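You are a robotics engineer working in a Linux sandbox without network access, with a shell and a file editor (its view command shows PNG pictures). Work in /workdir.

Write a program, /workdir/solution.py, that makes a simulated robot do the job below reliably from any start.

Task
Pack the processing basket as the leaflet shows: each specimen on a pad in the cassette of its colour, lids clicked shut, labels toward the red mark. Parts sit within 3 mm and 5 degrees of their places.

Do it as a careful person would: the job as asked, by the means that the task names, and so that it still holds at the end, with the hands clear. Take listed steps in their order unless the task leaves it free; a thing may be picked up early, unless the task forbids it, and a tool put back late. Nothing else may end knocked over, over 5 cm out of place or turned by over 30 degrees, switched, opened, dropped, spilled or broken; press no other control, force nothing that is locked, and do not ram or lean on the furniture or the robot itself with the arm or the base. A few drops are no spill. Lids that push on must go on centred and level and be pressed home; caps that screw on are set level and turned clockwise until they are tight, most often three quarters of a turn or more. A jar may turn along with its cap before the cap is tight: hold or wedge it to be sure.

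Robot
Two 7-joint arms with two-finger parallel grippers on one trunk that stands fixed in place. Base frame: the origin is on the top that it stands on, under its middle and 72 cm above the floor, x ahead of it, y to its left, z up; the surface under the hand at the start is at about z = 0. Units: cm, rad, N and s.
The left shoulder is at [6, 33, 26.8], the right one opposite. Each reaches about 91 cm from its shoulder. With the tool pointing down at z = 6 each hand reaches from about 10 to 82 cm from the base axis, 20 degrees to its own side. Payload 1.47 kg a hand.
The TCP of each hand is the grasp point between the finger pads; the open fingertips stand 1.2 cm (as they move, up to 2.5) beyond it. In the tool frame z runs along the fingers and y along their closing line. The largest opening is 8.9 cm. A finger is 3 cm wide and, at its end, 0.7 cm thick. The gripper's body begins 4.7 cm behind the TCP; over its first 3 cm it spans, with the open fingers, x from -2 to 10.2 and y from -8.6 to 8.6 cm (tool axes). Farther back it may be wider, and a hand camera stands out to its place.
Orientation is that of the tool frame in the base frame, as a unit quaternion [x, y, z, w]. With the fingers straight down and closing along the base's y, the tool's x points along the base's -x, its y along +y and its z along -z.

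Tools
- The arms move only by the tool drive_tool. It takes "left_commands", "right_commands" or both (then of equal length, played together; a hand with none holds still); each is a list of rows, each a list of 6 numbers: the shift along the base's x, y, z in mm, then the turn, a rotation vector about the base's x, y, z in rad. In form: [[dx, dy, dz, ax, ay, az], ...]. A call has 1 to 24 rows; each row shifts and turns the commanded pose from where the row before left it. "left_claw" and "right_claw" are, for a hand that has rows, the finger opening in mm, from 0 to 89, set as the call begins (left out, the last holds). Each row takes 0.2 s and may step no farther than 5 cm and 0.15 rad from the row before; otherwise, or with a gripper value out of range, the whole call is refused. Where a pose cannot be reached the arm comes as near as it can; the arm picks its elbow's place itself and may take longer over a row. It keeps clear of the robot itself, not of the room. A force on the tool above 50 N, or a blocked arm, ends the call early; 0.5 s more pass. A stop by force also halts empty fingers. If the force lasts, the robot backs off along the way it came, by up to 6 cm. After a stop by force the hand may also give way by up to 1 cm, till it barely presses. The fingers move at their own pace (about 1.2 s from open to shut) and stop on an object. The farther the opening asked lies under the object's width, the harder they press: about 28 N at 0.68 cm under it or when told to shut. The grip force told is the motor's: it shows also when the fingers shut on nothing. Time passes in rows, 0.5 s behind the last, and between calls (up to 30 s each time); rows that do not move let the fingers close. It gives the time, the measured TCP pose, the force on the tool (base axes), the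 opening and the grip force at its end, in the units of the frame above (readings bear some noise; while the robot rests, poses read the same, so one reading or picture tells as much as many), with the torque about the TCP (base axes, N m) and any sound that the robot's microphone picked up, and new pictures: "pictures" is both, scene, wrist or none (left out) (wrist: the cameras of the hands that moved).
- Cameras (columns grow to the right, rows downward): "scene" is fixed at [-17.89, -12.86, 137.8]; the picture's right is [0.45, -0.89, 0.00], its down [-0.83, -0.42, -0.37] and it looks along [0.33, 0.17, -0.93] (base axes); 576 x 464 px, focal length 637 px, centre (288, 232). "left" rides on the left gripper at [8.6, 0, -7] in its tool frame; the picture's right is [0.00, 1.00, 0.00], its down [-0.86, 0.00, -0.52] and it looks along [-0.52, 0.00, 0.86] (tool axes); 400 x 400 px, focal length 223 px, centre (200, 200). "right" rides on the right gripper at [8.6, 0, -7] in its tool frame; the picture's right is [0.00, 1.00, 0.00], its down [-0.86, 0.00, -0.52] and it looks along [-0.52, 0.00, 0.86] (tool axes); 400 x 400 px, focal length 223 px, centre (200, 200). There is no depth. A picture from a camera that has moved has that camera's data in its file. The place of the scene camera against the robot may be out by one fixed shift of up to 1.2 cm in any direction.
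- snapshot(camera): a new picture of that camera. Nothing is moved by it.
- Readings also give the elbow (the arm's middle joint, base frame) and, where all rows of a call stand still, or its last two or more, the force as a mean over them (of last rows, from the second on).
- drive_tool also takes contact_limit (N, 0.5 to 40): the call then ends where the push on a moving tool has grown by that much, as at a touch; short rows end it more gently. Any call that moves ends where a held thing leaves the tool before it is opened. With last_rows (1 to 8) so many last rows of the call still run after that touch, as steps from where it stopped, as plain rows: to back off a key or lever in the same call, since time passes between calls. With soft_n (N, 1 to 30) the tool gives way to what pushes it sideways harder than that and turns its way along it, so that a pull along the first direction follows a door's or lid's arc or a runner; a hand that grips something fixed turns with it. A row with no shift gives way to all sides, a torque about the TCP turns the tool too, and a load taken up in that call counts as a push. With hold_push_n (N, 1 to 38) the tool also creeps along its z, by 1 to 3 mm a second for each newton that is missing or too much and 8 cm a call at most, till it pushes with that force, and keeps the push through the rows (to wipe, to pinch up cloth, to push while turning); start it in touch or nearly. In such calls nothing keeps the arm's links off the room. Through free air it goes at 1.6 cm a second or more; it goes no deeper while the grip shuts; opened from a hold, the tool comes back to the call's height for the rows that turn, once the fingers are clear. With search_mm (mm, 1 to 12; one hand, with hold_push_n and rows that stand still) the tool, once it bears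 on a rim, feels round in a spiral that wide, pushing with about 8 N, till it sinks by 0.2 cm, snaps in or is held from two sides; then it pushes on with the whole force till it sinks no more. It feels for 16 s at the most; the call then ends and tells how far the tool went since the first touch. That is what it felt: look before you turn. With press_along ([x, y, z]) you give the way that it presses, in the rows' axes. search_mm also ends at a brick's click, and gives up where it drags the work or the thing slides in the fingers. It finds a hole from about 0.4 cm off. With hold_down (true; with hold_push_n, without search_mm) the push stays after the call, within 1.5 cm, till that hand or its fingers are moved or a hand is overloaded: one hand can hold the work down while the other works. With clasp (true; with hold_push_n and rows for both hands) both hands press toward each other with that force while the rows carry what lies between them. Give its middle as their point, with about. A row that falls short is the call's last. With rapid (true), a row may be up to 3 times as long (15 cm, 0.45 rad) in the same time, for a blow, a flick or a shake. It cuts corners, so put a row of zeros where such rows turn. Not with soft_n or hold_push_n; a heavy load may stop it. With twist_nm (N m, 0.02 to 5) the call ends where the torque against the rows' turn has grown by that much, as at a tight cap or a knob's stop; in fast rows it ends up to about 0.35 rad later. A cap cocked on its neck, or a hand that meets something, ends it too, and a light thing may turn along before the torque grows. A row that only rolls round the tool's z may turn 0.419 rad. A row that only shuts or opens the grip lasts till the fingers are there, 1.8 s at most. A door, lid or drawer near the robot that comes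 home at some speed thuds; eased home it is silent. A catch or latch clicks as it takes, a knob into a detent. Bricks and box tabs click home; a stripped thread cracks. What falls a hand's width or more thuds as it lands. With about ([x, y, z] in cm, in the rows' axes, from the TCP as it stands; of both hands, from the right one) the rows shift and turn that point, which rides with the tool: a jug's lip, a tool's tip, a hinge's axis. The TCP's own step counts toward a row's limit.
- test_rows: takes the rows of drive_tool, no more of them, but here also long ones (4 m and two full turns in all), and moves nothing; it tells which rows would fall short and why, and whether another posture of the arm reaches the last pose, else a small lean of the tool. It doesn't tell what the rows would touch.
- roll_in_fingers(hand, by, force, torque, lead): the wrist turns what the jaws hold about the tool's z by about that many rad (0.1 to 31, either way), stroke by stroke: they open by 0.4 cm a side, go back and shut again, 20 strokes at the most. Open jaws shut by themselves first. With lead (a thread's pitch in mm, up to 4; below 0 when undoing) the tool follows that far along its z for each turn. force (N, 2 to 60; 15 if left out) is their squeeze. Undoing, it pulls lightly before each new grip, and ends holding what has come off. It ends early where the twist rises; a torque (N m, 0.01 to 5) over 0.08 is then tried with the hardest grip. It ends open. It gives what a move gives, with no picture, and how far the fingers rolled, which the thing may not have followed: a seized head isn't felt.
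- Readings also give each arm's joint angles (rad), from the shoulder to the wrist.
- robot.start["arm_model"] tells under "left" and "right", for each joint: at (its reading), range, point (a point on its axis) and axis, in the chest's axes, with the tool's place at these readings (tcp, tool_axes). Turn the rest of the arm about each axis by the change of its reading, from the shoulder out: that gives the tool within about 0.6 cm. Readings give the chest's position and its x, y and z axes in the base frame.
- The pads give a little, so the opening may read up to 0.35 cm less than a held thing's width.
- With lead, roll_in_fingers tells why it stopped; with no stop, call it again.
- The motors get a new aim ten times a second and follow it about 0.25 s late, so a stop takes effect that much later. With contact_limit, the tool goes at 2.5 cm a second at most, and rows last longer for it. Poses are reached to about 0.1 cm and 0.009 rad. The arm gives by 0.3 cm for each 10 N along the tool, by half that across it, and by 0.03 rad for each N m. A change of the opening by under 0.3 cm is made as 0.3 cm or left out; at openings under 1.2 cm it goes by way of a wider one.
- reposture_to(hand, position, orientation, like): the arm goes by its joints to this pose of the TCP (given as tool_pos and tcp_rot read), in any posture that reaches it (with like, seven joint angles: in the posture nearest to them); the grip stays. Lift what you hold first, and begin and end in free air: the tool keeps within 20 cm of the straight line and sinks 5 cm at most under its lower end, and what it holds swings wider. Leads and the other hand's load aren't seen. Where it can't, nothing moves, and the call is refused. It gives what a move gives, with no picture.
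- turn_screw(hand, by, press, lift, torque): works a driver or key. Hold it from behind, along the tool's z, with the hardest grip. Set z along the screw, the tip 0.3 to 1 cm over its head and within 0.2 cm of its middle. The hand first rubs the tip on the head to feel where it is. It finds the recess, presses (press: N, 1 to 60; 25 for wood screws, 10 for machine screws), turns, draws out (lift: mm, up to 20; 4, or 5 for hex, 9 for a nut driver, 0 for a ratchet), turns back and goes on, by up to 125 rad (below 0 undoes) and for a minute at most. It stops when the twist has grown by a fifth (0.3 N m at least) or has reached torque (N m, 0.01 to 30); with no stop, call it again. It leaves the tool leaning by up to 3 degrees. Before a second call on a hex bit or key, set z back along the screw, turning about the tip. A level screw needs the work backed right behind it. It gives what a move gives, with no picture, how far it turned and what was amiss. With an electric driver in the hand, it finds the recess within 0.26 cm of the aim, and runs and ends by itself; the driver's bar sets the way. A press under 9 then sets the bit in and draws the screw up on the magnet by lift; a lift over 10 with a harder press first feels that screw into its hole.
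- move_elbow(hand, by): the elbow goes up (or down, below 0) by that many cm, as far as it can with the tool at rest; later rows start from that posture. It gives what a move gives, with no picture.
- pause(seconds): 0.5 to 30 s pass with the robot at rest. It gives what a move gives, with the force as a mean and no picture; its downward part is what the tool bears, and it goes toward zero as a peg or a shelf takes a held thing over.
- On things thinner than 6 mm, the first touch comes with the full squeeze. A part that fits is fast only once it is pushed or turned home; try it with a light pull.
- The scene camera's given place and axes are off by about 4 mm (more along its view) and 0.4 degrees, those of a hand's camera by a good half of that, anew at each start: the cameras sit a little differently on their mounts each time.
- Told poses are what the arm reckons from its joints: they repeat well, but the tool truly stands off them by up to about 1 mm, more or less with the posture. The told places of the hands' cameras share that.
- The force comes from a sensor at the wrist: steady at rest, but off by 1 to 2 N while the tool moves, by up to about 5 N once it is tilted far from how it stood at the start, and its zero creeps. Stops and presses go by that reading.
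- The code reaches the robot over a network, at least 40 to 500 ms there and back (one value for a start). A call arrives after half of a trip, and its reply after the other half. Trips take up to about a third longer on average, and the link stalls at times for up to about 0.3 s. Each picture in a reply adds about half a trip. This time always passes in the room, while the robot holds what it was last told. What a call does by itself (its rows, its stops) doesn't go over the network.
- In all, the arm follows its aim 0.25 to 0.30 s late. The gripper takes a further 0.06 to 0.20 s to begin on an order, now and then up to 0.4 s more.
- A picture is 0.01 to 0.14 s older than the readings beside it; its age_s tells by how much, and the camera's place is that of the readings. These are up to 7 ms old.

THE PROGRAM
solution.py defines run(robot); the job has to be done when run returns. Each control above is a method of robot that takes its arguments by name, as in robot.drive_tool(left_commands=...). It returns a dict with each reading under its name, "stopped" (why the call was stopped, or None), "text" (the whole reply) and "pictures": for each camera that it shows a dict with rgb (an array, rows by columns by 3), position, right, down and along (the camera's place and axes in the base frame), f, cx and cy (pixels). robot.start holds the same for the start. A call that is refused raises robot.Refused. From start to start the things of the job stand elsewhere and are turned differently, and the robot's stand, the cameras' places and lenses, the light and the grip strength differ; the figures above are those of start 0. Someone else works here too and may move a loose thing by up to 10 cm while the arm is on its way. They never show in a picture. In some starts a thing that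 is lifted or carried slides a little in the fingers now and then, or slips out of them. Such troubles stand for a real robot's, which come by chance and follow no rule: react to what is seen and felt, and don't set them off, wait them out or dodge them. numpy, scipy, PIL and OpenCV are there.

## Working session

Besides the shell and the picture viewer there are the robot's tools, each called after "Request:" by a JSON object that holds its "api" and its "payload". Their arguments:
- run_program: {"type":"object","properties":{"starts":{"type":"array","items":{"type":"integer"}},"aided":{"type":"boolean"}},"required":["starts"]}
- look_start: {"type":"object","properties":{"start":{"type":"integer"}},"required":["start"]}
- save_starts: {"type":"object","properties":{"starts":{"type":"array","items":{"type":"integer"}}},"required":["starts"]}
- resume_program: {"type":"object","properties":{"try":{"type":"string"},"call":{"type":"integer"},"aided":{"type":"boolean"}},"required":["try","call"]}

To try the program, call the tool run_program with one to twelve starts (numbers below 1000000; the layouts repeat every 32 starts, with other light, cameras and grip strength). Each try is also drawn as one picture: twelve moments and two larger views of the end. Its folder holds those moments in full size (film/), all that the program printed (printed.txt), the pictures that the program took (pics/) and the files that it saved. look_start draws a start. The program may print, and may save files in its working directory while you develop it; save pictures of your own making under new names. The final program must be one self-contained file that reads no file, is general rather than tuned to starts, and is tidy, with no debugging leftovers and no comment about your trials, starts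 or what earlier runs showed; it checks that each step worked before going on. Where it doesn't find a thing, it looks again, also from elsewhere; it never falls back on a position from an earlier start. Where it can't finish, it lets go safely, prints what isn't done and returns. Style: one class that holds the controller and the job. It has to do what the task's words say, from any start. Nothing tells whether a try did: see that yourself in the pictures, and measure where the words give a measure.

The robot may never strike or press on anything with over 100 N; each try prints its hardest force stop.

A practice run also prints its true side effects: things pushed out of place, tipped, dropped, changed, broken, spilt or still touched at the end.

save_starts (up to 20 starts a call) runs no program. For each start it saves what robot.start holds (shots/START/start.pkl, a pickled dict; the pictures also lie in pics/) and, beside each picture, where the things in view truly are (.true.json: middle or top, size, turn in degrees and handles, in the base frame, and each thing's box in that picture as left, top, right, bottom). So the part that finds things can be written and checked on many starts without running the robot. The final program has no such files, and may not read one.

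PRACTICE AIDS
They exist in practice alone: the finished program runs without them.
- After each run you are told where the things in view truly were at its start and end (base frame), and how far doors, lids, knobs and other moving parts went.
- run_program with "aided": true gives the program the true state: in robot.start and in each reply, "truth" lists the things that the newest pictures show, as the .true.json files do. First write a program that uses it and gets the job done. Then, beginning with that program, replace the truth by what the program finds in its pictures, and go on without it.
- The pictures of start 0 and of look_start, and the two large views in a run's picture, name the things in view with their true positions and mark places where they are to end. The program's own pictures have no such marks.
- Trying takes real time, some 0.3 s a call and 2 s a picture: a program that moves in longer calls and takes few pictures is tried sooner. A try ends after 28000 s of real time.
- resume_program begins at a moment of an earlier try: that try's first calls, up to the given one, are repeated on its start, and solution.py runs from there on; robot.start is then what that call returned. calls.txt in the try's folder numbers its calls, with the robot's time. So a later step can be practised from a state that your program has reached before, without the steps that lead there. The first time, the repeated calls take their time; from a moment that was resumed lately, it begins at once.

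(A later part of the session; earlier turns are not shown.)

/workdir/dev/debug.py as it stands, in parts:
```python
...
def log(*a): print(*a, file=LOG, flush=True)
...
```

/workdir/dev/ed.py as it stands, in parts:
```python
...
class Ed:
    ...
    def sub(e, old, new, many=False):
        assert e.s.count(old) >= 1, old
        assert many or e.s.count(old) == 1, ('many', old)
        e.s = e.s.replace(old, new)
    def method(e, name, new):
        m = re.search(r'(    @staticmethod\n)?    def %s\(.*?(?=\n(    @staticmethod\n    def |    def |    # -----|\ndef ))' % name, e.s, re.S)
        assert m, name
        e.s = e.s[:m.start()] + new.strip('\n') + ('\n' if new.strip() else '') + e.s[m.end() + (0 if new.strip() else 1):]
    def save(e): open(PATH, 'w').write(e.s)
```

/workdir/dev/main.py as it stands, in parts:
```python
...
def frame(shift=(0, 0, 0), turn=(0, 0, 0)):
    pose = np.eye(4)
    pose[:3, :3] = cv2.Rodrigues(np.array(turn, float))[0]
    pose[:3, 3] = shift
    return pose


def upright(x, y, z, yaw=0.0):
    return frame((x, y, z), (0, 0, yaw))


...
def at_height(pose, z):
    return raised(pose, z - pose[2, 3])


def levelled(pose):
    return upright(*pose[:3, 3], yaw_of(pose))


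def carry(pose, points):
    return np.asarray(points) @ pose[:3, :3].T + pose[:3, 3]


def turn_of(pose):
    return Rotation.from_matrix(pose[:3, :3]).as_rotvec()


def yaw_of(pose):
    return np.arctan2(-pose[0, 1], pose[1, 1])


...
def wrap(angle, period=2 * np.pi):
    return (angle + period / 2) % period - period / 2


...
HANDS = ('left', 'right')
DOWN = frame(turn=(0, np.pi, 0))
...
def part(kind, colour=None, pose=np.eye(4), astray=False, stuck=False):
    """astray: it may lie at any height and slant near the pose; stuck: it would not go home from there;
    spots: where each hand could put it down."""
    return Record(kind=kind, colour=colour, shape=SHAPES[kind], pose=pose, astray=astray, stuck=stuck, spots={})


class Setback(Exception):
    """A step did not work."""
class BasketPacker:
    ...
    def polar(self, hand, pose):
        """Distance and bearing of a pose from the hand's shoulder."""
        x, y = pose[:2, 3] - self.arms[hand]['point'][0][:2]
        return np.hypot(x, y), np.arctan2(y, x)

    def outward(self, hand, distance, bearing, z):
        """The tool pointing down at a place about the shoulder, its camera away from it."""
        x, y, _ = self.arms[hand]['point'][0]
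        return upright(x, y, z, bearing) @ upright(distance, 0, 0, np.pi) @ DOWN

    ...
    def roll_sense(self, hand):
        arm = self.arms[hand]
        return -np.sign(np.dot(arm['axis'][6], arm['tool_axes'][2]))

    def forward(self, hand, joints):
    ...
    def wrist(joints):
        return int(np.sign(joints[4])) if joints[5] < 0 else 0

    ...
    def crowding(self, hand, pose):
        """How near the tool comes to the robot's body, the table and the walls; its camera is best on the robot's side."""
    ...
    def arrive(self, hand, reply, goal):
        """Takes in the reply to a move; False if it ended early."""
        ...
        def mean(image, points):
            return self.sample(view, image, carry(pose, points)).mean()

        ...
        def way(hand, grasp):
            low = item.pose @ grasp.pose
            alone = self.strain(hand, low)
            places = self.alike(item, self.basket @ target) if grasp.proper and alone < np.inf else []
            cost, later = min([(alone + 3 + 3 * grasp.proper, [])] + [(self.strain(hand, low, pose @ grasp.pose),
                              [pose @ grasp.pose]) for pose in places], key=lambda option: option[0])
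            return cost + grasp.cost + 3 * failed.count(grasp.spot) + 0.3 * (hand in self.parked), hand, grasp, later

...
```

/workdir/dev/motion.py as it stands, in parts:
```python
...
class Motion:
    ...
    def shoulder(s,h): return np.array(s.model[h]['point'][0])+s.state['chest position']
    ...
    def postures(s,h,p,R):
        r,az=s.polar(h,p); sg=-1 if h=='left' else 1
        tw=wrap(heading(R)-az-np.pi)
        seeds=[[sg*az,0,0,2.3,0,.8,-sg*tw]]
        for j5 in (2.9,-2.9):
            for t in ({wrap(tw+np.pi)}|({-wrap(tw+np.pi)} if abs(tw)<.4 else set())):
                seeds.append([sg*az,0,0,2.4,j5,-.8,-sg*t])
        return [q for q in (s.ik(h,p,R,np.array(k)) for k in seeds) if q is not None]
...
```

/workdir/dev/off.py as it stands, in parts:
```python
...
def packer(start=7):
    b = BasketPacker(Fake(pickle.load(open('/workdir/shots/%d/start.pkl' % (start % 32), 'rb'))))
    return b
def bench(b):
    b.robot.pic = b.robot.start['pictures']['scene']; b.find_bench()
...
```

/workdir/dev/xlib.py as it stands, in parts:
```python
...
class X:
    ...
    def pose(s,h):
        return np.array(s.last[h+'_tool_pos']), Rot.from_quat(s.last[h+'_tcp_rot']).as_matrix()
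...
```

```bash
cd /workdir; cat dev/debug.py dev/off.py dev/show.py dev/lg.sh dev/ed.py; ls; ls tries 2>/dev/null | tail -30
```

```text
# ======== development harness ========
import pickle, time, traceback
np.set_printoptions(precision=2, suppress=True, linewidth=200)
LOG = open('log.txt', 'w')
def log(*a): print(*a, file=LOG, flush=True)
def loud(*a): log('*', *a)
def shout(*a): log('*', *a); print(*a)
def fmt(T): return '[%.2f %.2f %.2f y%.1f t%.1f]' % (*T[:3, 3], np.degrees(yaw_of(T)), np.degrees(tilt_of(T)))
NAMES = {'basket': 'processing', 'tier': 'upper tier', 'cover': 'basket cover', 'cassette': 'large cassette', 'lid': 'cassette lid', 'pad': 'biopsy', 'specimen': 'inked'}
class Spy:
    def __init__(s, robot): s.r = robot; s.Refused = robot.Refused; s.start = robot.start; s.n = 0; s.truth = None; s.pic = None; s.refused = 0
    def __getattr__(s, name):
        f = getattr(s.r, name)
        def call(**kw):
            try: r = f(**kw)
            except s.Refused as e:
                s.refused += 1; log('  #%d REFUSED' % s.n, name, str(e)[:60], kw.get('hand'), np.round(kw.get('position', 0), 1), np.round(kw.get('like', 0), 1), 'from', np.round(s.owner.joints(kw['hand']), 1) if 'hand' in kw else ''); raise
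            s.n += 1
            if name == 'snapshot': s.truth = r.get('truth'); s.pic = r['pictures'][kw['camera']]
            elif name == 'test_rows':
                if 'every row' not in r['text']: log('  #%d test' % s.n, r['text'][:150].replace('\n', ' '))
            else:
                h = kw.get('hand') or ('left' if 'left_commands' in kw else 'right')
                if r['stopped'] or r.get('heard') or 'short' in r['text'] or h + '_claw' in kw or 'hold_push_n' in kw:
                    log('  #%d' % s.n, name[:5], h, 't', r['t'], r[h + '_tool_pos'], 'F', r[h + '_force'], 'w', r[h + '_width'], r[h + '_finger_force'], 'q', np.round(r[h + '_joint angles'], 1), r.get('heard') or '', (r['stopped'] or '').replace('the force on the tool changed by as much as was asked', 'TOUCH').split('; the commanded')[0][:140], r['text'][:200] if 'short' in r['text'] else '')
            return r
        return call
class Debug(BasketPacker):
    def __init__(s, robot):
        super().__init__(Spy(robot)); s.robot.owner = s; s.views = []; s.nv = 0; s.t0 = time.time(); s.lastfit = ''; s.seats = []; s.step = ''; s.events = []
    def flush(s):
        if s.views: pickle.dump(s.views, open('views%03d.pkl' % (s.nv - len(s.views)), 'wb')); s.views = []
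    def true(s, kind, pose):
        c = [t for t in s.robot.truth or [] if NAMES[kind] in t['name']]
        if not c: return ''
        t = min(c, key=lambda t: norm(np.array(t['centre']) - carry(pose, (0, 0, SHAPES[kind].size[2] / 2))))
        d = carry(pose, (0, 0, SHAPES[kind].size[2] / 2 if kind != 'basket' else 3.85)) - t['centre']
        return 'err %s yaw %.1f tilt %s' % (d, np.degrees(wrap(yaw_of(pose) - np.radians(t['yaw']), SHAPES[kind].period)), t['tilt'])
    def true_seat(s, kind, target):
        T = s.robot.truth or []
        c = [t for t in T if NAMES[kind] in t['name']]; b = [t for t in T if NAMES['basket'] in t['name']]
        if not c or not b: return None
        B = upright(*b[0]['centre'][:2], 0, np.radians(b[0]['yaw']))
        if abs(wrap(yaw_of(B) - yaw_of(s.basket))) > 1: return 'BASKET FLIPPED'
        G = B @ upright(np.sign(target[0, 3]) * 4.1 * (kind not in PLATES), CAVITY_Y * (kind in ('pad', 'specimen', 'lid')), target[2, 3] + SHAPES[kind].size[2] / 2)
        t = min(c, key=lambda t: norm(t['centre'] - G[:3, 3]))
        if norm(t['centre'] - G[:3, 3]) > 2.2: return None
        return np.r_[carry(inv(G), t['centre']), np.degrees(wrap(np.radians(t['yaw']) - yaw_of(G), SHAPES[kind].period)) * (kind != 'specimen'), t['tilt']]
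    def look(s, hand):
        v = super().look(hand); v.n = s.nv; s.nv += 1
        pic = dict(s.robot.pic); pic['rgb'] = cv2.imencode('.png', pic['rgb'])[1]
        s.views.append(dict(hand=hand, pic=pic, truth=s.robot.truth, state={k: x for k, x in s.state.items() if k.startswith(hand)}, mount=s.mount.get(hand), call=s.robot.n, basket=s.basket, tray_yaw=s.tray_yaw, bench=s.bench,
                            packed=[(p.kind, p.colour, p.pose) for p in s.packed], sightings=[(p.kind, p.colour, p.pose) for p in s.sightings],
                            held=s.held and (s.held.kind, s.held.colour, s.held.pose), grasp=s.held and vars(s.held.grasp)))
        if len(s.views) >= 60: s.flush()
        return v
    def detect(s, view, item, centre, radius):
        r = super().detect(view, item, centre, radius); log('  v%d detect' % view.n, item.kind, item.colour, radius, [fmt(p) for p in r]); return r
    def inspect(s, view, item):
        r = super().inspect(view, item); (log if r else loud)('  v%d inspect' % view.n, s.step, r, fmt(item.pose), s.true(item.kind, item.pose), s.lastfit); return r
    def examine(s, item):
        t = time.time(); p = item.pose; r = super().examine(item); loud('  v%d examine' % (s.nv - 1), s.step, fmt(p), '->', r and fmt(item.pose), s.true(item.kind, item.pose), '%ds' % (time.time() - t)); return r
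    def hover(s, item, *a):
        t = time.time(); r = super().hover(item, *a)
        if r: h, g = item.hand, item.grasp; (log if g.proper else loud)('  hover #%d' % s.robot.n, s.step, h, g.spot, 'cost %.1f' % g.cost, fmt(s.aim[h]), np.round(s.joints(h), 1), '%ds' % (time.time() - t))
        else: loud('  hover FAILED #%d' % s.robot.n, s.step, fmt(item.pose), '%ds' % (time.time() - t))
        return r
    def close_on(s, *a):
        r = super().close_on(*a)
        if not r: loud('  close_on failed #%d' % s.robot.n, s.step, s.lastfit)
        return r
    def set_aside(s):
        super().set_aside(); loud('  set aside #%d' % s.robot.n, s.step, s.held is None and fmt(s.sightings[0].pose), s.held is None and s.sightings[0].astray and 'DROPPED' or '')
    def clear_spots(s, item):
        t = time.time(); r = super().clear_spots(item); loud('  v%d spots' % (s.nv - 1), s.step, len(r), [fmt(p) for p in r[:1]], '%ds' % (time.time() - t)); return r
    def glide(s, hand, *a):
        n = s.robot.refused; r = super().glide(hand, *a)
        if s.robot.refused > n: (log if r else loud)('  arc #%d' % s.robot.n, s.step, r, np.round(s.joints(hand), 1))
        return r
    def fit(s, views, *a, **k):
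        r = super().fit(views, *a, **k); s.lastfit = '(%d/%d)' % (r.count, r.probes)
        if len(views) > 1 and a[2] is LOOSE: log('  v%d both' % views[1].n, fmt(r.pose), s.true(a[0][0].kind, r.pose), s.lastfit)
        return r
    def lock(s, *a, **k):
        r = super().lock(*a, **k); s.lastfit = '(%d/%d)' % (r.count, r.probes); return r
    def track_basket(s, view, *a, **k):
        before = s.basket; r = super().track_basket(view, *a, **k); (loud if apart(before, s.basket) > 1.5 and s.step else log)('  v%d basket' % view.n, r, fmt(s.basket), s.true('basket', s.basket), s.lastfit); return r
    def solve_mount(s, hand, *a):
        r = super().solve_mount(hand, *a); log('  mount', hand, r, s.mount[hand][:3, 3], turn_of(s.mount[hand]) * 1000, fmt(s.basket), s.true('basket', s.basket)); return r
    def measure_hold(s, view, *a):
        r = super().measure_hold(view, *a); slip = s.held.pose @ s.held.grasp.pose
        (loud if tilt_of(slip) > 0.06 or norm(slip[:3, 3]) > 0.45 else log)('  v%d hold' % view.n, s.step, fmt(slip), s.true(r.kind, r.pose), s.lastfit); return r
    def lower(s, item, goal):
        n = s.robot.n; r = super().lower(item, goal); (log if r and s.robot.n - n < 9 else loud)('  lower', s.step, r, s.robot.n - n, (s.tool(item.hand) - s.release_pose(item, s.basket @ goal))[:3, 3]); return r
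    def press(s, item, *a):
        r = super().press(item, *a); (log if r and item.kind == 'lid' else loud)('  press #%d' % s.robot.n, s.step, r); return r
    def slide(s, item, target):
        loud('  slide #%d' % s.robot.n, s.step, fmt(s.offset(item, target)), s.true_seat(item.kind, target)); super().slide(item, target)
    def view_seat(s, item):
        r = super().view_seat(item); (log if r else loud)('  v%d seat' % (s.nv - 1), s.step, r, fmt(s.offset(item, s.target)), s.true(item.kind, item.pose), s.lastfit); return r
    def note(s, e):
        loud('SETBACK #%d v%d' % (s.robot.n, s.nv), s.step, e); s.events.append('%s %s' % (s.step, ' '.join(str(e).split()[2:5])))
    def install(s, kind, colour, target):
        s.target = target; s.step = '%d:%s' % (len(s.packed), kind); log('== %s %s #%d t=%s real=%d' % (s.step, colour, s.robot.n, s.state['t'], time.time() - s.t0))
        super().install(kind, colour, target)
        e = s.true_seat(kind, target); log('  TRUE', s.step, e); s.seats.append((s.step, e))
def run(robot):
    d = Debug(robot)
    try: d.run()
    except Exception: shout(traceback.format_exc()[-700:])
    E = [(k, e) for k, e in d.seats if e is not None]
    if d.events: print(d.events)
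    if E and not any(isinstance(e, str) for _, e in E):
        print('worst true:', [(k, e.round(2).tolist()) for k, e in sorted(E, key=lambda x: -max(norm(x[1][:3]) / 0.3, abs(x[1][3]) / 5, x[1][4] / 5))[:2]])
    elif E: print(E[0])
    shout('calls', d.robot.n, 'refused', d.robot.refused, 'views', d.nv, 'real', int(time.time() - d.t0))
    d.flush()
# offline replay of recorded views
import sys, pickle, time, glob
sys.path.insert(0, '/workdir/dev')
from main import *
import main
np.set_printoptions(precision=2, suppress=True, linewidth=200)
def fmt(T): return '[%.2f %.2f %.2f y%.1f t%.1f]' % (*T[:3, 3], np.degrees(yaw_of(T)), np.degrees(tilt_of(T)))
class Fake:
    Refused = Exception
    def __init__(s, start): s.start = start
    def snapshot(s, camera): return {'pictures': {camera: s.pic}}
def packer(start=7):
    b = BasketPacker(Fake(pickle.load(open('/workdir/shots/%d/start.pkl' % (start % 32), 'rb'))))
    return b
def bench(b):
    b.robot.pic = b.robot.start['pictures']['scene']; b.find_bench()
def views(run):
    return [d for f in sorted(glob.glob('/workdir/runs/%s/views*.pkl' % run)) for d in pickle.load(open(f, 'rb'))]
def rgb(d):
    im = d['pic']['rgb']
    return im if im.ndim == 3 else cv2.imdecode(im, 1)
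def load(b, d):
    b.robot.pic = dict(d['pic'], rgb=rgb(d)); b.state.update(d['state']); b.mount[d['hand']] = d['mount']; b.basket = d['basket']
    b.packed = [part(*p) for p in d['packed']]; b.sightings = [part(*p) for p in d.get('sightings', [])]
    b.held = part(*d['held']) if d['held'] else None
    b.tray_yaw = d.get('tray_yaw', -np.pi / 2)
    if d.get('bench') is not None: b.bench = d['bench']
    if b.held: b.held.hand = d['hand']; b.held.grasp = Record(**d['grasp']) if d.get('grasp') else None
    return b.look(d['hand'])
def draw(b, view, parts, scale=2.5):
    im = cv2.resize(np.clip(view.rgb[..., ::-1] * 1.2, 0, 255).astype('u1'), None, fx=scale, fy=scale, interpolation=cv2.INTER_CUBIC)
    for p in parts:
        for pts, col in ((p.shape.marks[:, :3], (0, 0, 255)), (p.shape.hull, (255, 0, 255))):
            if len(pts):
                w = carry(p.pose, pts)
                for q, ok in zip(b.project(view, w), b.visible(view, w, parts)):
                    cv2.circle(im, tuple(np.round((q + 0.5) * scale - 0.5).astype(int).tolist()), 2, col if ok else (255, 128, 0), -1)
    return im
import sys
sys.path.insert(0, '/workdir/dev')
from off import *
run, out, cols, sc = sys.argv[1], sys.argv[2], int(sys.argv[3]), float(sys.argv[4])
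V = views(run)
ims = []
for i in sys.argv[5:]:
    im = cv2.resize(rgb(V[int(i)])[..., ::-1], (int(400 * sc),) * 2, interpolation=cv2.INTER_CUBIC)
    cv2.putText(im, 'v' + i, (5, im.shape[0] - 8), 0, 0.7, (0, 255, 255), 2); ims.append(im)
H, W = ims[0].shape[:2]
o = np.zeros((H * ((len(ims) + cols - 1) // cols), W * cols, 3), np.uint8)
for k, i in enumerate(ims): o[H * (k // cols):H * (k // cols) + H, W * (k % cols):W * (k % cols) + W] = i
cv2.imwrite(out, o)
#!/bin/bash
# lg.sh RUN FROMSTEP TOSTEP
sed -n "/^== $2/,/^== $3/p" /workdir/runs/$1/log.txt | grep -v REFUSED | sed 's/ q \[[^]]*\]//; s/stopped in row//; s/ ([a-z]* hand)//; s/ drive//' | cut -c1-150
import re
PATH = '/workdir/dev/main.py'
class Ed:
    def __init__(e): e.s = open(PATH).read()
    def sub(e, old, new, many=False):
        assert e.s.count(old) >= 1, old
        assert many or e.s.count(old) == 1, ('many', old)
        e.s = e.s.replace(old, new)
    def method(e, name, new):
        m = re.search(r'(    @staticmethod\n)?    def %s\(.*?(?=\n(    @staticmethod\n    def |    def |    # -----|\ndef ))' % name, e.s, re.S)
        assert m, name
        e.s = e.s[:m.start()] + new.strip('\n') + ('\n' if new.strip() else '') + e.s[m.end() + (0 if new.strip() else 1):]
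    def save(e): open(PATH, 'w').write(e.s)
dev
pics
runs
shots
solution.py
start0
```

```bash
cd /workdir; ls runs | tail -30; grep -n "REFUSED\|arc #\|SETBACK" runs/019_start2/log.txt | cut -c1-260 | head -30; grep -h "REFUSED" runs/019_start*/log.txt | cut -d' ' -f5-14 | sort | uniq -c | sort -rn | head
```

```text
015_start29
015_start3
015_start4
015_start7
015_start9
016_start0
016_start3
017_start12
017_start17
017_start2
017_start21
017_start22
017_start24
017_start25
017_start29
017_start3
017_start4
017_start7
017_start9
018_start25
019_start12
019_start17
019_start2
019_start21
019_start22
019_start25
019_start3
019_start4
019_start7
019_start9
39:  #69 REFUSED reposture_to it found no way there; nothing moved left [26.9  0.8 13. ] [ 1.2  0.3 -0.3  1.9 -3.  -0.9 -1. ] from [-0.1 -0.2  0.5  2.5 -3.  -0.8 -2.7]
40:  arc #71 2:cassette True [-1.2 -0.7  1.9  2.  -2.4 -1.1 -1.6]
58:  #109 REFUSED reposture_to it found no way there; nothing moved right [22.6 13.7 13. ] [ 1.1  0.7  0.2  1.3  3.  -1.1  0.1] from [ 0.2 -0.3 -0.2  2.7  3.  -0.8  3.1]
60:*   arc #110 3:pad False [ 0.2 -0.3 -0.2  2.7  3.  -0.8  3.1]
61:  #110 REFUSED reposture_to it found no way there; nothing moved right [21.8 11.3 13. ] [ 1.1  0.6  0.2  1.5  3.  -1.1  0.1] from [ 0.2 -0.3 -0.2  2.7  3.  -0.8  3.1]
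63:*   arc #111 3:pad False [ 0.2 -0.3 -0.2  2.7  3.  -0.8  3.1]
64:  #111 REFUSED reposture_to it found no way there; nothing moved right [21.  9. 13.] [ 1.1  0.5  0.2  1.6  3.  -1.   0.1] from [ 0.2 -0.3 -0.2  2.7  3.  -0.8  3.1]
66:*   arc #112 3:pad False [ 0.2 -0.3 -0.2  2.7  3.  -0.8  3.1]
67:  #112 REFUSED reposture_to it found no way there; nothing moved right [20.9  8.8 13. ] [ 1.1  0.5  0.2  1.6  3.  -1.  -3. ] from [ 0.2 -0.3 -0.2  2.7  3.  -0.8  3.1]
69:*   arc #113 3:pad False [ 0.2 -0.3 -0.2  2.7  3.  -0.8  3.1]
70:* SETBACK #113 v25 3:pad the place of the pad is out of reach
      8 reposture_to it found no way there; nothing moved right [29.
      5 reposture_to it found no way there; nothing moved right [28.6
      5 reposture_to it found no way there; nothing moved right [
      4 reposture_to it found no way there; nothing moved right [29.4
      3 reposture_to it found no way there; nothing moved right [29.8
      3 reposture_to it found no way there; nothing moved right [28.2
      3 reposture_to it found no way there; nothing moved right [19.3
      3 reposture_to it found no way there; nothing moved left [19.9
      2 reposture_to it found no way there; nothing moved right [38.6
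      2 reposture_to it found no way there; nothing moved right [29.7
```

```bash
cd /workdir; python3 - <<'E'
import sys; sys.path.insert(0,'dev')
from off import *
b=packer(2)
for h in HANDS:
    a=b.arms[h]
    print(h)
    for k in a: print(k, np.array(a[k]).round(2).tolist())
E
```

```text
left
at [1.02, -0.41, -0.37, 2.15, -0.15, 1.37, -2.43]
range [[-3.05, 3.05], [-2.02, 2.06], [-3.05, 3.05], [-0.05, 3.16], [-3.05, 3.05], [-1.66, 3.11], [-3.05, 3.05]]
point [[6.0, 33.0, 0.0], [6.0, 33.0, 0.0], [-0.11, 42.98, 26.87], [3.84, 40.12, 28.82], [31.12, 18.03, 29.72], [31.12, 18.03, 29.72], [36.88, 13.05, 20.03]]
axis [[0.0, 0.0, -1.0], [0.85, 0.52, 0.0], [0.21, -0.34, -0.92], [0.63, 0.77, -0.14], [-0.74, 0.64, 0.19], [0.65, 0.76, -0.0], [-0.0, 0.0, 1.0]]Traceback (most recent call last):
  File "<stdin>", line 7, in <module>
numpy._core._exceptions._UFuncOutputCastingError: Cannot cast ufunc 'multiply' output from dtype('float64') to dtype('bool') with casting rule 'same_kind'
```

```bash
cd /workdir; cp dev/main.py dev/main_v5.py; cat > /tmp/t.py <<'E'
import sys,re,glob; sys.path.insert(0,'/workdir/dev')
from off import *
res=[]
for run in glob.glob('/workdir/runs/019_start*'):
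    b=packer(int(run.split('start')[1]))
    L=open(run+'/log.txt').read().split('\n')
    for i,l in enumerate(L):
        if 'REFUSED' in l and any('arc #' in x for x in L[i+1:i+3]):
            h='left' if ' left ' in l else 'right'
            v=[np.array(x.split(),float) for x in re.findall(r'\[([^\]]*)\]',l)]
            P=[b.forward(h,j)[0] for j in np.linspace(v[2],v[1],9)]
            up=np.array([p[2,:3] for p in P]); dev=np.linalg.norm(up-np.linspace(up[0],up[-1],9),axis=1)
            res.append((dev.max(),run[-7:],l[2:7],dev.round(2),round(min(p[2,3] for p in P)-min(P[0][2,3],P[-1][2,3]),1), v[2][[1,4]], v[1][[1,4]]))
for r in sorted(res,key=lambda r:r[0])[:14]+sorted(res,key=lambda r:r[0])[-4:]: print(*r[1:])
print(len(res))
E
python3 /tmp/t.py
```

```text
_start3 #57 R [0.   0.02 0.04 0.04 0.05 0.04 0.03 0.02 0.  ] 0.0 [-0.3 -2.7] [-0.5 -3. ]
_start2 #111  [0.   0.02 0.04 0.05 0.05 0.05 0.04 0.02 0.  ] 0.0 [-0.3  3. ] [0.5 3. ]
_start2 #109  [0.   0.02 0.04 0.05 0.06 0.06 0.05 0.03 0.  ] 0.0 [-0.3  3. ] [0.7 3. ]
_start9 #502  [0.   0.03 0.05 0.07 0.07 0.06 0.05 0.03 0.  ] 0.0 [-0.2  3. ] [0.2 3. ]
_start9 #503  [0.   0.03 0.06 0.07 0.07 0.07 0.05 0.03 0.  ] 0.0 [-0.2  3. ] [0.2 3. ]
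_start9 #537  [0.   0.04 0.07 0.08 0.09 0.08 0.06 0.03 0.  ] 0.0 [-0.2 -3. ] [ 0.2 -3. ]
start21 #100  [0.   0.04 0.07 0.08 0.09 0.08 0.06 0.03 0.  ] 0.0 [-0.2  3. ] [0.3 3. ]
_start2 #69 R [0.   0.04 0.07 0.09 0.09 0.08 0.06 0.04 0.  ] 0.0 [-0.2 -3. ] [ 0.3 -3. ]
_start9 #504  [0.   0.04 0.07 0.09 0.09 0.09 0.07 0.04 0.  ] 0.0 [-0.2  3. ] [0.2 3. ]
start17 #117  [0.   0.04 0.07 0.09 0.09 0.09 0.07 0.04 0.  ] 0.0 [-0.1  3. ] [0.1 3. ]
start17 #78 R [0.   0.04 0.07 0.09 0.09 0.09 0.07 0.04 0.  ] 0.0 [-0.1  3. ] [0.1 3. ]
start17 #606  [0.   0.04 0.07 0.09 0.1  0.09 0.07 0.04 0.  ] 0.0 [-0.5  3. ] [0.4 3. ]
start17 #644  [0.   0.04 0.07 0.09 0.1  0.09 0.07 0.04 0.  ] 0.0 [-0.5  3. ] [0.4 3. ]
start17 #607  [0.   0.04 0.07 0.09 0.1  0.09 0.07 0.04 0.  ] 0.0 [-0.5  3. ] [0.4 3. ]
start17 #256  [0.   0.27 0.44 0.49 0.44 0.33 0.2  0.08 0.  ] 0.0 [-0.6 -2.9] [ 0.4 -3. ]
_start7 #124  [0.   0.2  0.36 0.46 0.5  0.47 0.37 0.21 0.  ] 0.0 [-0.4  2.6] [1. 3.]
_start7 #122  [0.   0.23 0.4  0.49 0.51 0.46 0.34 0.18 0.  ] 0.0 [-0.4  2.6] [1.2 3. ]
_start9 #152  [0.   0.25 0.44 0.56 0.6  0.55 0.43 0.25 0.  ] -0.9 [-0.6  2.7] [0.5 3. ]
83
```

```bash
cd /workdir; cat > /tmp/e.py <<'E'
import sys; sys.path.insert(0,'/workdir/dev')
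from ed import Ed
e=Ed()
e.method('inverse', '''
    def inverse(self, hand, pose, joints):
        """Joint angles near the given ones, or None. A wrist that is turned over keeps its forearm's roll."""
        low, high = np.transpose(self.arms[hand]['range']) + [[0.02], [-0.02]]
        joints = np.clip(joints, low, high)
        for _ in range(40):
            tool, points, axes = self.forward(hand, joints)
            error = np.r_[(pose - tool)[:3, 3] / 30, turn_of(pose @ inv(tool))]
            if abs(error).max() < 2e-3:
                return joints
            jacobian = np.c_[np.cross(axes, tool[:3, 3] - points) / 30, axes].T
            jacobian[:, 4] *= not self.wrist(joints)
            for _ in range(2):
                step = jacobian.T @ np.linalg.solve(jacobian @ jacobian.T + 1e-4 * np.eye(6), error)
                jacobian = jacobian * ~((joints <= low) & (step < 0) | (joints >= high) & (step > 0))
            joints = np.clip(joints + step / max(1, 2 * abs(step).max()), low, high)
        return None
''')
e.method('posture', '''
    def posture(self, hand, pose, wrist):
        """Joint angles with the elbow up, or None. wrist is 0 for the usual posture and 1 or -1 for those
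        with the wrist turned over and the elbow to one side, which reach closer to the shoulder."""
        sense, (distance, bearing) = self.roll_sense(hand), self.polar(hand, pose)
        aside = wrist * np.clip(distance / 14, 1, 2.8)
        seed = (aside - sense * bearing, -0.5, -aside, 2.3, 2.7 * wrist, -0.8) if wrist else (-sense * bearing, 0, 0, 2.3, 0, 0.8)
        roll = wrap(sense * (yaw_of(pose) - yaw_of(self.forward(hand, np.r_[seed, 0])[0])))
        for last in (roll, -roll)[:1 + (abs(roll) > 2.2)]:
            joints = self.inverse(hand, pose, seed + (last,))
            if joints is not None and self.wrist(joints) == wrist:
                return joints
        return None
''')
e.save()
E
python3 /tmp/e.py
cat > /tmp/t.py <<'E'
import sys,re,glob; sys.path.insert(0,'/workdir/dev')
from off import *
b=packer(2)
for h in HANDS:
  print(h, b.roll_sense(h))
  for w in (1,-1):
    for z in (3,13,20):
        print(w,z,end=': ')
        for r in (12,13,15,18,22,28,35,45,52,56,60):
            J=[b.posture(h,b.outward(h,r,0,z)@upright(0,0,0,t),w) for t in np.arange(-3,3.1,0.5)]
            print(r,'%d/%d'%(sum(j is not None and j[1]<0 for j in J),sum(j is not None and j[1]>0 for j in J)),end=' | ')
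        print()
h='right'
for z in (3,13):
  for r in (13,15,18,22,28,35,45,52,56):
    j=b.posture(h,b.outward(h,r,0,z)@upright(0,0,0,1.5),1)
    if j is not None: print(z,r,j,'elbow',b.forward(h,j)[1][3]-[6,-33,0])
E
python3 /tmp/t.py
```

```text
left 1.0
1 3: 12 13/0 | 13 13/0 | 15 13/0 | 18 12/0 | 22 12/0 | 28 12/0 | 35 12/0 | 45 13/0 | 52 13/0 | 56 13/0 | 60 0/0 | 
1 13: 12 13/0 | 13 13/0 | 15 13/0 | 18 13/0 | 22 12/0 | 28 12/0 | 35 12/0 | 45 13/0 | 52 13/0 | 56 13/0 | 60 0/0 | 
1 20: 12 12/0 | 13 12/0 | 15 13/0 | 18 13/0 | 22 13/0 | 28 12/0 | 35 12/0 | 45 13/0 | 52 13/0 | 56 0/0 | 60 0/0 | 
-1 3: 12 13/0 | 13 13/0 | 15 13/0 | 18 12/0 | 22 12/0 | 28 12/0 | 35 12/0 | 45 13/0 | 52 13/0 | 56 13/0 | 60 0/0 | 
-1 13: 12 13/0 | 13 13/0 | 15 13/0 | 18 13/0 | 22 12/0 | 28 12/0 | 35 12/0 | 45 13/0 | 52 13/0 | 56 13/0 | 60 0/0 | 
-1 20: 12 12/0 | 13 12/0 | 15 13/0 | 18 13/0 | 22 13/0 | 28 12/0 | 35 12/0 | 45 13/0 | 52 13/0 | 56 0/0 | 60 0/0 | 
right -1.0
1 3: 12 13/0 | 13 13/0 | 15 13/0 | 18 12/0 | 22 12/0 | 28 12/0 | 35 12/0 | 45 13/0 | 52 13/0 | 56 13/0 | 60 0/0 | 
1 13: 12 13/0 | 13 13/0 | 15 13/0 | 18 13/0 | 22 12/0 | 28 12/0 | 35 12/0 | 45 13/0 | 52 13/0 | 56 13/0 | 60 0/0 | 
1 20: 12 12/0 | 13 12/0 | 15 13/0 | 18 13/0 | 22 13/0 | 28 12/0 | 35 12/0 | 45 13/0 | 52 13/0 | 56 0/0 | 60 0/0 | 
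-1 3: 12 13/0 | 13 13/0 | 15 13/0 | 18 12/0 | 22 12/0 | 28 12/0 | 35 12/0 | 45 13/0 | 52 13/0 | 56 13/0 | 60 0/0 | 
-1 13: 12 13/0 | 13 13/0 | 15 13/0 | 18 13/0 | 22 12/0 | 28 12/0 | 35 12/0 | 45 13/0 | 52 13/0 | 56 13/0 | 60 0/0 | 
-1 20: 12 12/0 | 13 12/0 | 15 13/0 | 18 13/0 | 22 13/0 | 28 12/0 | 35 12/0 | 45 13/0 | 52 13/0 | 56 0/0 | 60 0/0 | 
3 13 [ 0.98 -0.26 -0.75  2.95  2.7  -0.42 -0.99] elbow [ 0.87 -5.09 56.13]
3 15 [ 1.17 -0.21 -0.97  2.88  2.7  -0.42 -1.02] elbow [ 2.65 -4.72 56.08]
3 18 [ 1.57 -0.18 -1.4   2.78  2.7  -0.44 -1.06] elbow [ 5.14 -4.46 55.79]
3 22 [ 2.1  -0.21 -1.95  2.64  2.7  -0.47 -1.1 ] elbow [ 8.2  -4.42 55.08]
3 28 [ 2.5  -0.32 -2.36  2.42  2.7  -0.54 -1.15] elbow [12.34 -4.67 53.48]
3 35 [ 2.68 -0.48 -2.55  2.14  2.7  -0.64 -1.2 ] elbow [16.8  -5.   50.86]
3 45 [ 2.82 -0.74 -2.65  1.68  2.7  -0.84 -1.28] elbow [22.71 -4.94 45.38]
3 52 [ 2.91 -0.98 -2.68  1.23  2.7  -1.03 -1.36] elbow [26.71 -3.83 39.35]
3 56 [ 2.99 -1.19 -2.7   0.82  2.7  -1.21 -1.45] elbow [28.96 -1.99 33.33]
13 13 [ 0.93 -0.7  -0.57  2.86  2.7  -0.95 -0.89] elbow [ -7.02 -14.14  52.04]
13 15 [ 0.95 -0.61 -0.63  2.8   2.7  -0.91 -0.95] elbow [ -5.35 -12.64  53.22]
13 18 [ 1.02 -0.5  -0.75  2.7   2.7  -0.87 -1.01] elbow [ -2.63 -11.    54.34]
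13 22 [ 1.21 -0.4  -0.98  2.57  2.7  -0.85 -1.07] elbow [ 1.05 -9.59 54.97]
13 28 [ 1.7  -0.33 -1.49  2.36  2.7  -0.86 -1.13] elbow [ 6.35 -8.37 54.65]
13 35 [ 2.26 -0.39 -2.05  2.09  2.7  -0.92 -1.19] elbow [12.1  -7.45 52.96]
13 45 [ 2.68 -0.62 -2.45  1.62  2.7  -1.06 -1.28] elbow [19.71 -6.03 48.27]
13 52 [ 2.87 -0.87 -2.58  1.15  2.7  -1.23 -1.37] elbow [25.03 -4.   42.38]
13 56 [ 3.02 -1.13 -2.65  0.64  2.7  -1.44 -1.48] elbow [28.51 -1.11 35.24]
```

```bash
cd /workdir; cat > /tmp/e.py <<'E'
import sys; sys.path.insert(0,'/workdir/dev')
from ed import Ed
e=Ed()
e.sub("jacobian[:, 4] *= not self.wrist(joints)", "jacobian[:, 4] *= not self.wrist(joints) or abs(joints[6]) > 3")
e.sub("plans.append((strain + abs(wrist) + 0.2 * (wrist != now), postures[0]))", "plans.append((strain + 0.2 * (abs(wrist) + (wrist != now)), postures[0]))")
e.sub('''def tilt_of(pose):''', '''def lean_of(tool):
    return turn_of(inv(levelled(tool) @ DOWN) @ tool)


def tilt_of(pose):''')
e.method('swing', '''
    def swing(self, hand, joints, goal=None):
        """Goes straight by the joints; False if that is refused."""
        goal = self.forward(hand, joints)[0] if goal is None else goal
        try:
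            reply = self.robot.reposture_to(hand=hand, position=goal[:3, 3].tolist(), like=joints.tolist(),
                                            orientation=Rotation.from_matrix(goal[:3, :3]).as_quat().tolist())
        except self.robot.Refused:
            return False
        if not self.arrive(hand, reply, goal):
            raise Setback(f'the {hand} hand was stopped on its way')
        return True
''')
e.method('glide', '''
    def route(self, hand, start, end, depth=4):
        """Joint angles to pass between two postures, so that the tool neither tips nor sinks on its way."""
        poses = [self.forward(hand, joints)[0] for joints in np.linspace(start, end, 5)]
        course = np.array([(*lean_of(pose), pose[2, 3]) for pose in poses])
        even = np.linspace(course[0], course[-1], 5)
        if depth and (norm((course - even)[:, :3], axis=1).max() > (0.025 if self.held else 0.1)
                      or course[:, 3].min() < even[:, 3].min() - 0.5):
            level = at_height(levelled(poses[2]), max(course[2, 3], even[2, 3])) @ DOWN @ frame(turn=even[2, :3])
            if (middle := self.inverse(hand, level, (start + end) / 2)) is not None:
                return self.route(hand, start, middle, depth - 1) + [middle] + self.route(hand, middle, end, depth - 1)
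        return []

    def glide(self, hand, joints, goal=None):
        return all(self.swing(hand, way) for way in self.route(hand, self.joints(hand), joints)) \\
            and self.swing(hand, joints, goal)
''')
e.sub('''            if not all(self.swing(hand, joints) for joints in np.linspace(*ends, 4)):''',
'''            if not (self.glide(hand, ends[0]) and all(self.swing(hand, joints) for joints in np.linspace(*ends, 4)[1:])):''')
e.sub('''            if (joints := self.inverse(hand, pose, joints)) is not None:
                self.swing(hand, joints)''','''            if (joints := self.inverse(hand, pose, joints)) is not None:
                self.glide(hand, joints)''')
e.save()
E
python3 /tmp/e.py
cat > /tmp/t.py <<'E'
import sys,re,glob; sys.path.insert(0,'/workdir/dev')
from off import *
b=packer(2)
h='right'
for z in (3,13):
  for r in (16,18,19,20,21,22,24):
    j=b.posture(h,b.outward(h,r,0,z)@upright(0,0,0,1.5),0); print(z,r,j)
G=[(x,y,z) for x,y,z in ((0,4.5,1.3),(0,-4.5,1.3),(0,0,2.5),(10,3,-4.7),(10,-3,-4.7),(-2,8.6,-4.7),(-2,-8.6,-4.7))]
for h in HANDS:
  for w in (1,-1):
    gate=b.outward(h,22,0,16); ends=[b.posture(h,gate,s) for s in (0,w)]; print(h,w,*ends)
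    for j in np.linspace(*ends,7):
        p=b.forward(h,j)[0]; print('   r %.1f b %.2f z %.1f tilt %.2f low %.1f'%(*b.polar(h,p),p[2,3],tilt_of(p),carry(p,G)[:,2].min()),end=';')
    print()
rng=np.random.default_rng(0)
for held in (None,part('pad')):
  b.held=held
  for w,lean in ((0,0),(0,0.5),(1,0),(1,0.5)):
    N=[];W=[];t=time.time()
    for k in range(100):
        h=HANDS[k%2]
        P=[b.outward(h,r,rng.uniform(-1,1),rng.uniform(13,16))@upright(0,0,0,rng.uniform(-3.14,3.14))@frame(turn=(0,lean,0)) for r in (rng.uniform(13,25) if w else rng.uniform(22,40),rng.uniform(22,55))]
        J=[b.posture(h,p,w) for p in P]
        if any(j is None for j in J): continue
        R=[J[0]]+b.route(h,*J)+[J[1]]; N.append(len(R)-2)
        Q=[b.forward(h,j)[0] for a,c in zip(R,R[1:]) for j in np.linspace(a,c,7)]
        W.append((max(abs(tilt_of(q)-lean) for q in Q),min(q[2,3] for q in Q),max(q[2,3] for q in Q),min(b.polar(h,q)[0] for q in Q)-min(b.polar(h,q)[0] for q in P)))
    W=np.array(W); print(bool(held),w,lean,np.bincount(N),W[:,0].max().round(3),W[:,1].min().round(1),W[:,2].max().round(1),W[:,3].min().round(1),round(time.time()-t,1))
E
python3 /tmp/t.py
```

```text
3 16 None
3 18 [ 0.81 -1.61 -1.52  3.14 -1.52  1.61  2.3 ]
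3 19 [ 0.68 -0.88 -1.16  3.14 -1.16  0.88  2.18]
3 20 [ 0.53 -0.62 -0.88  3.14 -0.88  0.62  2.03]
3 21 [ 0.32 -0.48 -0.52  3.14 -0.52  0.48  1.81]
3 22 [-0.   -0.4  -0.    3.12 -0.    0.42  1.5 ]
3 24 [-0.   -0.31 -0.    3.06 -0.    0.39  1.5 ]
13 16 [ 0.22 -1.3  -0.27  3.14 -0.27  1.31  1.72]
13 18 [-0.   -1.12 -0.    3.1  -0.    1.16  1.5 ]
13 19 [-0.   -1.04 -0.    3.08 -0.    1.11  1.5 ]
13 20 [-0.   -0.97 -0.    3.05 -0.    1.06  1.5 ]
13 21 [-0.   -0.91 -0.    3.03 -0.    1.02  1.5 ]
13 22 [-0.   -0.84 -0.    3.   -0.    0.98  1.5 ]
13 24 [-0.   -0.73 -0.    2.95 -0.    0.92  1.5 ]
left 1 [ 0.   -0.9   0.    2.94  0.    1.1   0.  ] [ 1.18 -0.46 -0.9   2.53  2.7  -0.96 -2.54]
   r 22.0 b 0.00 z 16.0 tilt 0.00 low 13.5;   r 32.4 b -0.26 z 22.6 tilt 0.56 low 19.9;   r 39.8 b -0.22 z 29.1 tilt 0.95 low 26.5;   r 43.3 b -0.07 z 29.6 tilt 1.07 low 27.0;   r 41.7 b 0.05 z 23.9 tilt 0.89 low 22.0;   r 33.8 b 0.11 z 17.5 tilt 0.50 low 15.3;   r 22.0 b 0.00 z 16.0 tilt 0.00 low 13.5;
left -1 [ 0.   -0.9   0.    2.94  0.    1.1   0.  ] [-1.17 -0.46  0.9   2.53 -2.7  -0.96  2.55]
   r 22.0 b 0.00 z 16.0 tilt 0.00 low 13.5;   r 32.4 b 0.26 z 22.6 tilt 0.56 low 19.9;   r 39.8 b 0.22 z 29.1 tilt 0.95 low 26.5;   r 43.3 b 0.07 z 29.6 tilt 1.07 low 27.1;   r 41.7 b -0.06 z 23.9 tilt 0.89 low 22.0;   r 33.8 b -0.11 z 17.5 tilt 0.50 low 15.3;   r 22.0 b -0.00 z 16.0 tilt 0.00 low 13.5;
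right 1 [-0.   -0.9  -0.    2.94 -0.    1.1  -0.  ] [ 1.17 -0.46 -0.9   2.53  2.7  -0.96 -2.55]
   r 22.0 b 0.00 z 16.0 tilt 0.00 low 13.5;   r 32.4 b 0.26 z 22.6 tilt 0.56 low 19.9;   r 39.8 b 0.22 z 29.1 tilt 0.95 low 26.5;   r 43.3 b 0.07 z 29.5 tilt 1.07 low 27.0;   r 41.7 b -0.06 z 23.9 tilt 0.89 low 22.0;   r 33.7 b -0.11 z 17.5 tilt 0.50 low 15.3;   r 22.0 b -0.00 z 16.0 tilt 0.00 low 13.5;
right -1 [-0.   -0.9  -0.    2.94 -0.    1.1  -0.  ] [-1.18 -0.46  0.9   2.53 -2.7  -0.96  2.54]
   r 22.0 b 0.00 z 16.0 tilt 0.00 low 13.5;   r 32.4 b -0.26 z 22.6 tilt 0.56 low 19.9;   r 39.8 b -0.22 z 29.1 tilt 0.95 low 26.5;   r 43.3 b -0.07 z 29.5 tilt 1.07 low 27.0;   r 41.7 b 0.05 z 23.9 tilt 0.89 low 22.0;   r 33.8 b 0.11 z 17.5 tilt 0.50 low 15.3;   r 22.0 b 0.00 z 16.0 tilt 0.00 low 13.5;
False 0 0 [99  0  0  0  1] 0.036 13.0 19.5 -0.1 0.5
False 0 0.5 [36 12 10 10  7 16  2  0  0  1] 0.37 12.5 29.2 -4.5 1.6
False 1 0 [35 35  9  1] 0.1 12.9 21.3 -0.0 1.0
False 1 0.5 [20  7 11  7  9  2  1  2  1  1] 0.464 8.4 29.2 -3.4 1.8
True 0 0 [99  1] 0.019 13.0 19.5 -0.1 0.5
True 0 0.5 [19 11  6  5 11  5  6  8  4  3  7  6  1  1] 0.473 12.1 22.4 -2.5 2.6
True 1 0 [16 20  2 32  4  6  4] 0.026 13.0 28.2 -0.1 1.5
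True 1 0.5 [11 12  7 12  3  7  3  0  2  1  2] 0.468 9.5 41.5 -3.7 1.9
```

```bash
cd /workdir; cat > /tmp/t.py <<'E'
import sys,re,glob; sys.path.insert(0,'/workdir/dev')
from off import *
b=packer(2); bench(b)
rng=np.random.default_rng(0)
for held in (part('pad'),):
  for w,lean in ((0,0.2),(0,-0.35),(0,0.6),(0,-0.6),(1,0.2),(1,-0.35),(1,0.6),(1,-0.6)):
    N=[];W=[];t=time.time()
    for k in range(100):
        h=HANDS[k%2]
        P=[b.outward(h,r,rng.uniform(-0.8,0.8),15)@upright(0,0,0,rng.uniform(-3.14,3.14))@frame(turn=(0,lean,0)) for r in (rng.uniform(13,50) if w else rng.uniform(22,55),rng.uniform(22,55))]
        J=[b.posture(h,p,w) for p in P]
        if any(j is None for j in J) or any(b.crowding(h,p)>8 for p in P): continue
        b.held=held
        R=[J[0]]+b.route(h,*J)+[J[1]]; N.append(len(R)-2)
        Q=[b.forward(h,j)[0] for a,c in zip(R,R[1:]) for j in np.linspace(a,c,7)]
        W.append((max(norm(lean_of(q)-[0,lean,0]) for q in Q),min(q[2,3] for q in Q),max(q[2,3] for q in Q),min(b.polar(h,q)[0] for q in Q)-min(b.polar(h,q)[0] for q in P)))
        if W[-1][0]>0.04 and sum(x[0]>0.04 for x in W)<3: print('    ',*J,np.round(W[-1],2))
    W=np.array(W); print(bool(held),w,lean,len(N),np.mean(N).round(1),'bad',(W[:,0]>0.04).sum(),W[:,1].min().round(1),W[:,2].max().round(1),W[:,3].min().round(1),round(time.time()-t,1))
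E
python3 /tmp/t.py
```

```text
True 0 0.2 99 2.4 bad 0 14.7 21.0 -0.3 1.7
True 0 -0.35 95 2.7 bad 0 14.8 23.5 -0.6 1.7
     [ 0.66 -0.42 -0.29  2.77  0.69  0.81 -1.91] [ 0.6  -0.21  0.04  2.51 -0.08  1.44  3.02] [ 0.45 14.17 15.01 -0.01]
     [-2.68 -0.11  1.93  2.23  0.05  1.47  3.03] [-0.46 -0.22 -0.04  2.52  0.08  1.44 -3.01] [ 1.19 14.85 15.49 -0.01]
True 0 0.6 87 4.4 bad 8 12.0 19.9 -5.3 2.6
True 0 -0.6 76 2.6 bad 0 14.7 22.7 -2.9 1.8
     [ 2.83 -0.48 -1.89  2.    2.57 -0.85 -2.97] [ 0.79 -0.15 -1.43  2.27  3.03 -0.71  2.82] [ 0.2  14.72 18.15 -0.  ]
     [ 2.99 -0.78 -2.4   1.39  2.7  -1.35  0.48] [ 1.9  -0.16 -0.92  2.41  2.7  -0.83 -1.53] [ 0.36 15.   22.58 -0.01]
True 1 0.2 71 2.2 bad 4 14.7 22.6 -0.3 1.6
     [ 1.53 -0.74 -1.34  2.44  2.7  -1.09 -1.67] [ 3.03 -0.93 -2.92  1.02  2.88 -1.56  2.93] [ 0.84 11.68 15.28  0.  ]
     [ 2.34 -0.27 -2.25  2.19  2.7  -1.13  2.82] [ 3.   -0.8  -2.27  1.51  2.7  -1.43 -2.55] [ 0.2  10.45 20.09 -1.56]
True 1 -0.35 50 3.5 bad 13 7.8 28.3 -8.5 2.2
     [ 1.65 -0.99 -1.75  1.8   2.7  -1.01  1.93] [ 0.09 -0.59  0.27  2.84  2.7  -0.38 -2.2 ] [ 1.37 15.   30.64 -0.01]
     [ 1.   -0.7   0.17  2.92  2.7  -0.43 -2.25] [ 1.34 -0.99 -1.62  2.11  2.7  -1.19  1.55] [ 0.28 14.99 33.88 -0.01]
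True 1 0.6 40 1.8 bad 24 8.7 36.9 -3.5 1.8
     [ 1.47 -1.1  -1.21  2.68  2.7  -1.08 -1.31] [ 1.48  0.51 -0.46  1.84  2.7  -1.01  2.03] [ 0.28 13.38 24.85 -0.02]
     [ 0.88  0.19 -0.93  2.39  2.7  -0.99  2.38] [ 2.72 -0.92 -1.73  2.08  2.7  -1.36 -2.  ] [ 0.18 13.61 21.33 -1.87]
True 1 -0.6 38 3.6 bad 14 3.1 31.8 -15.3 2.3
```

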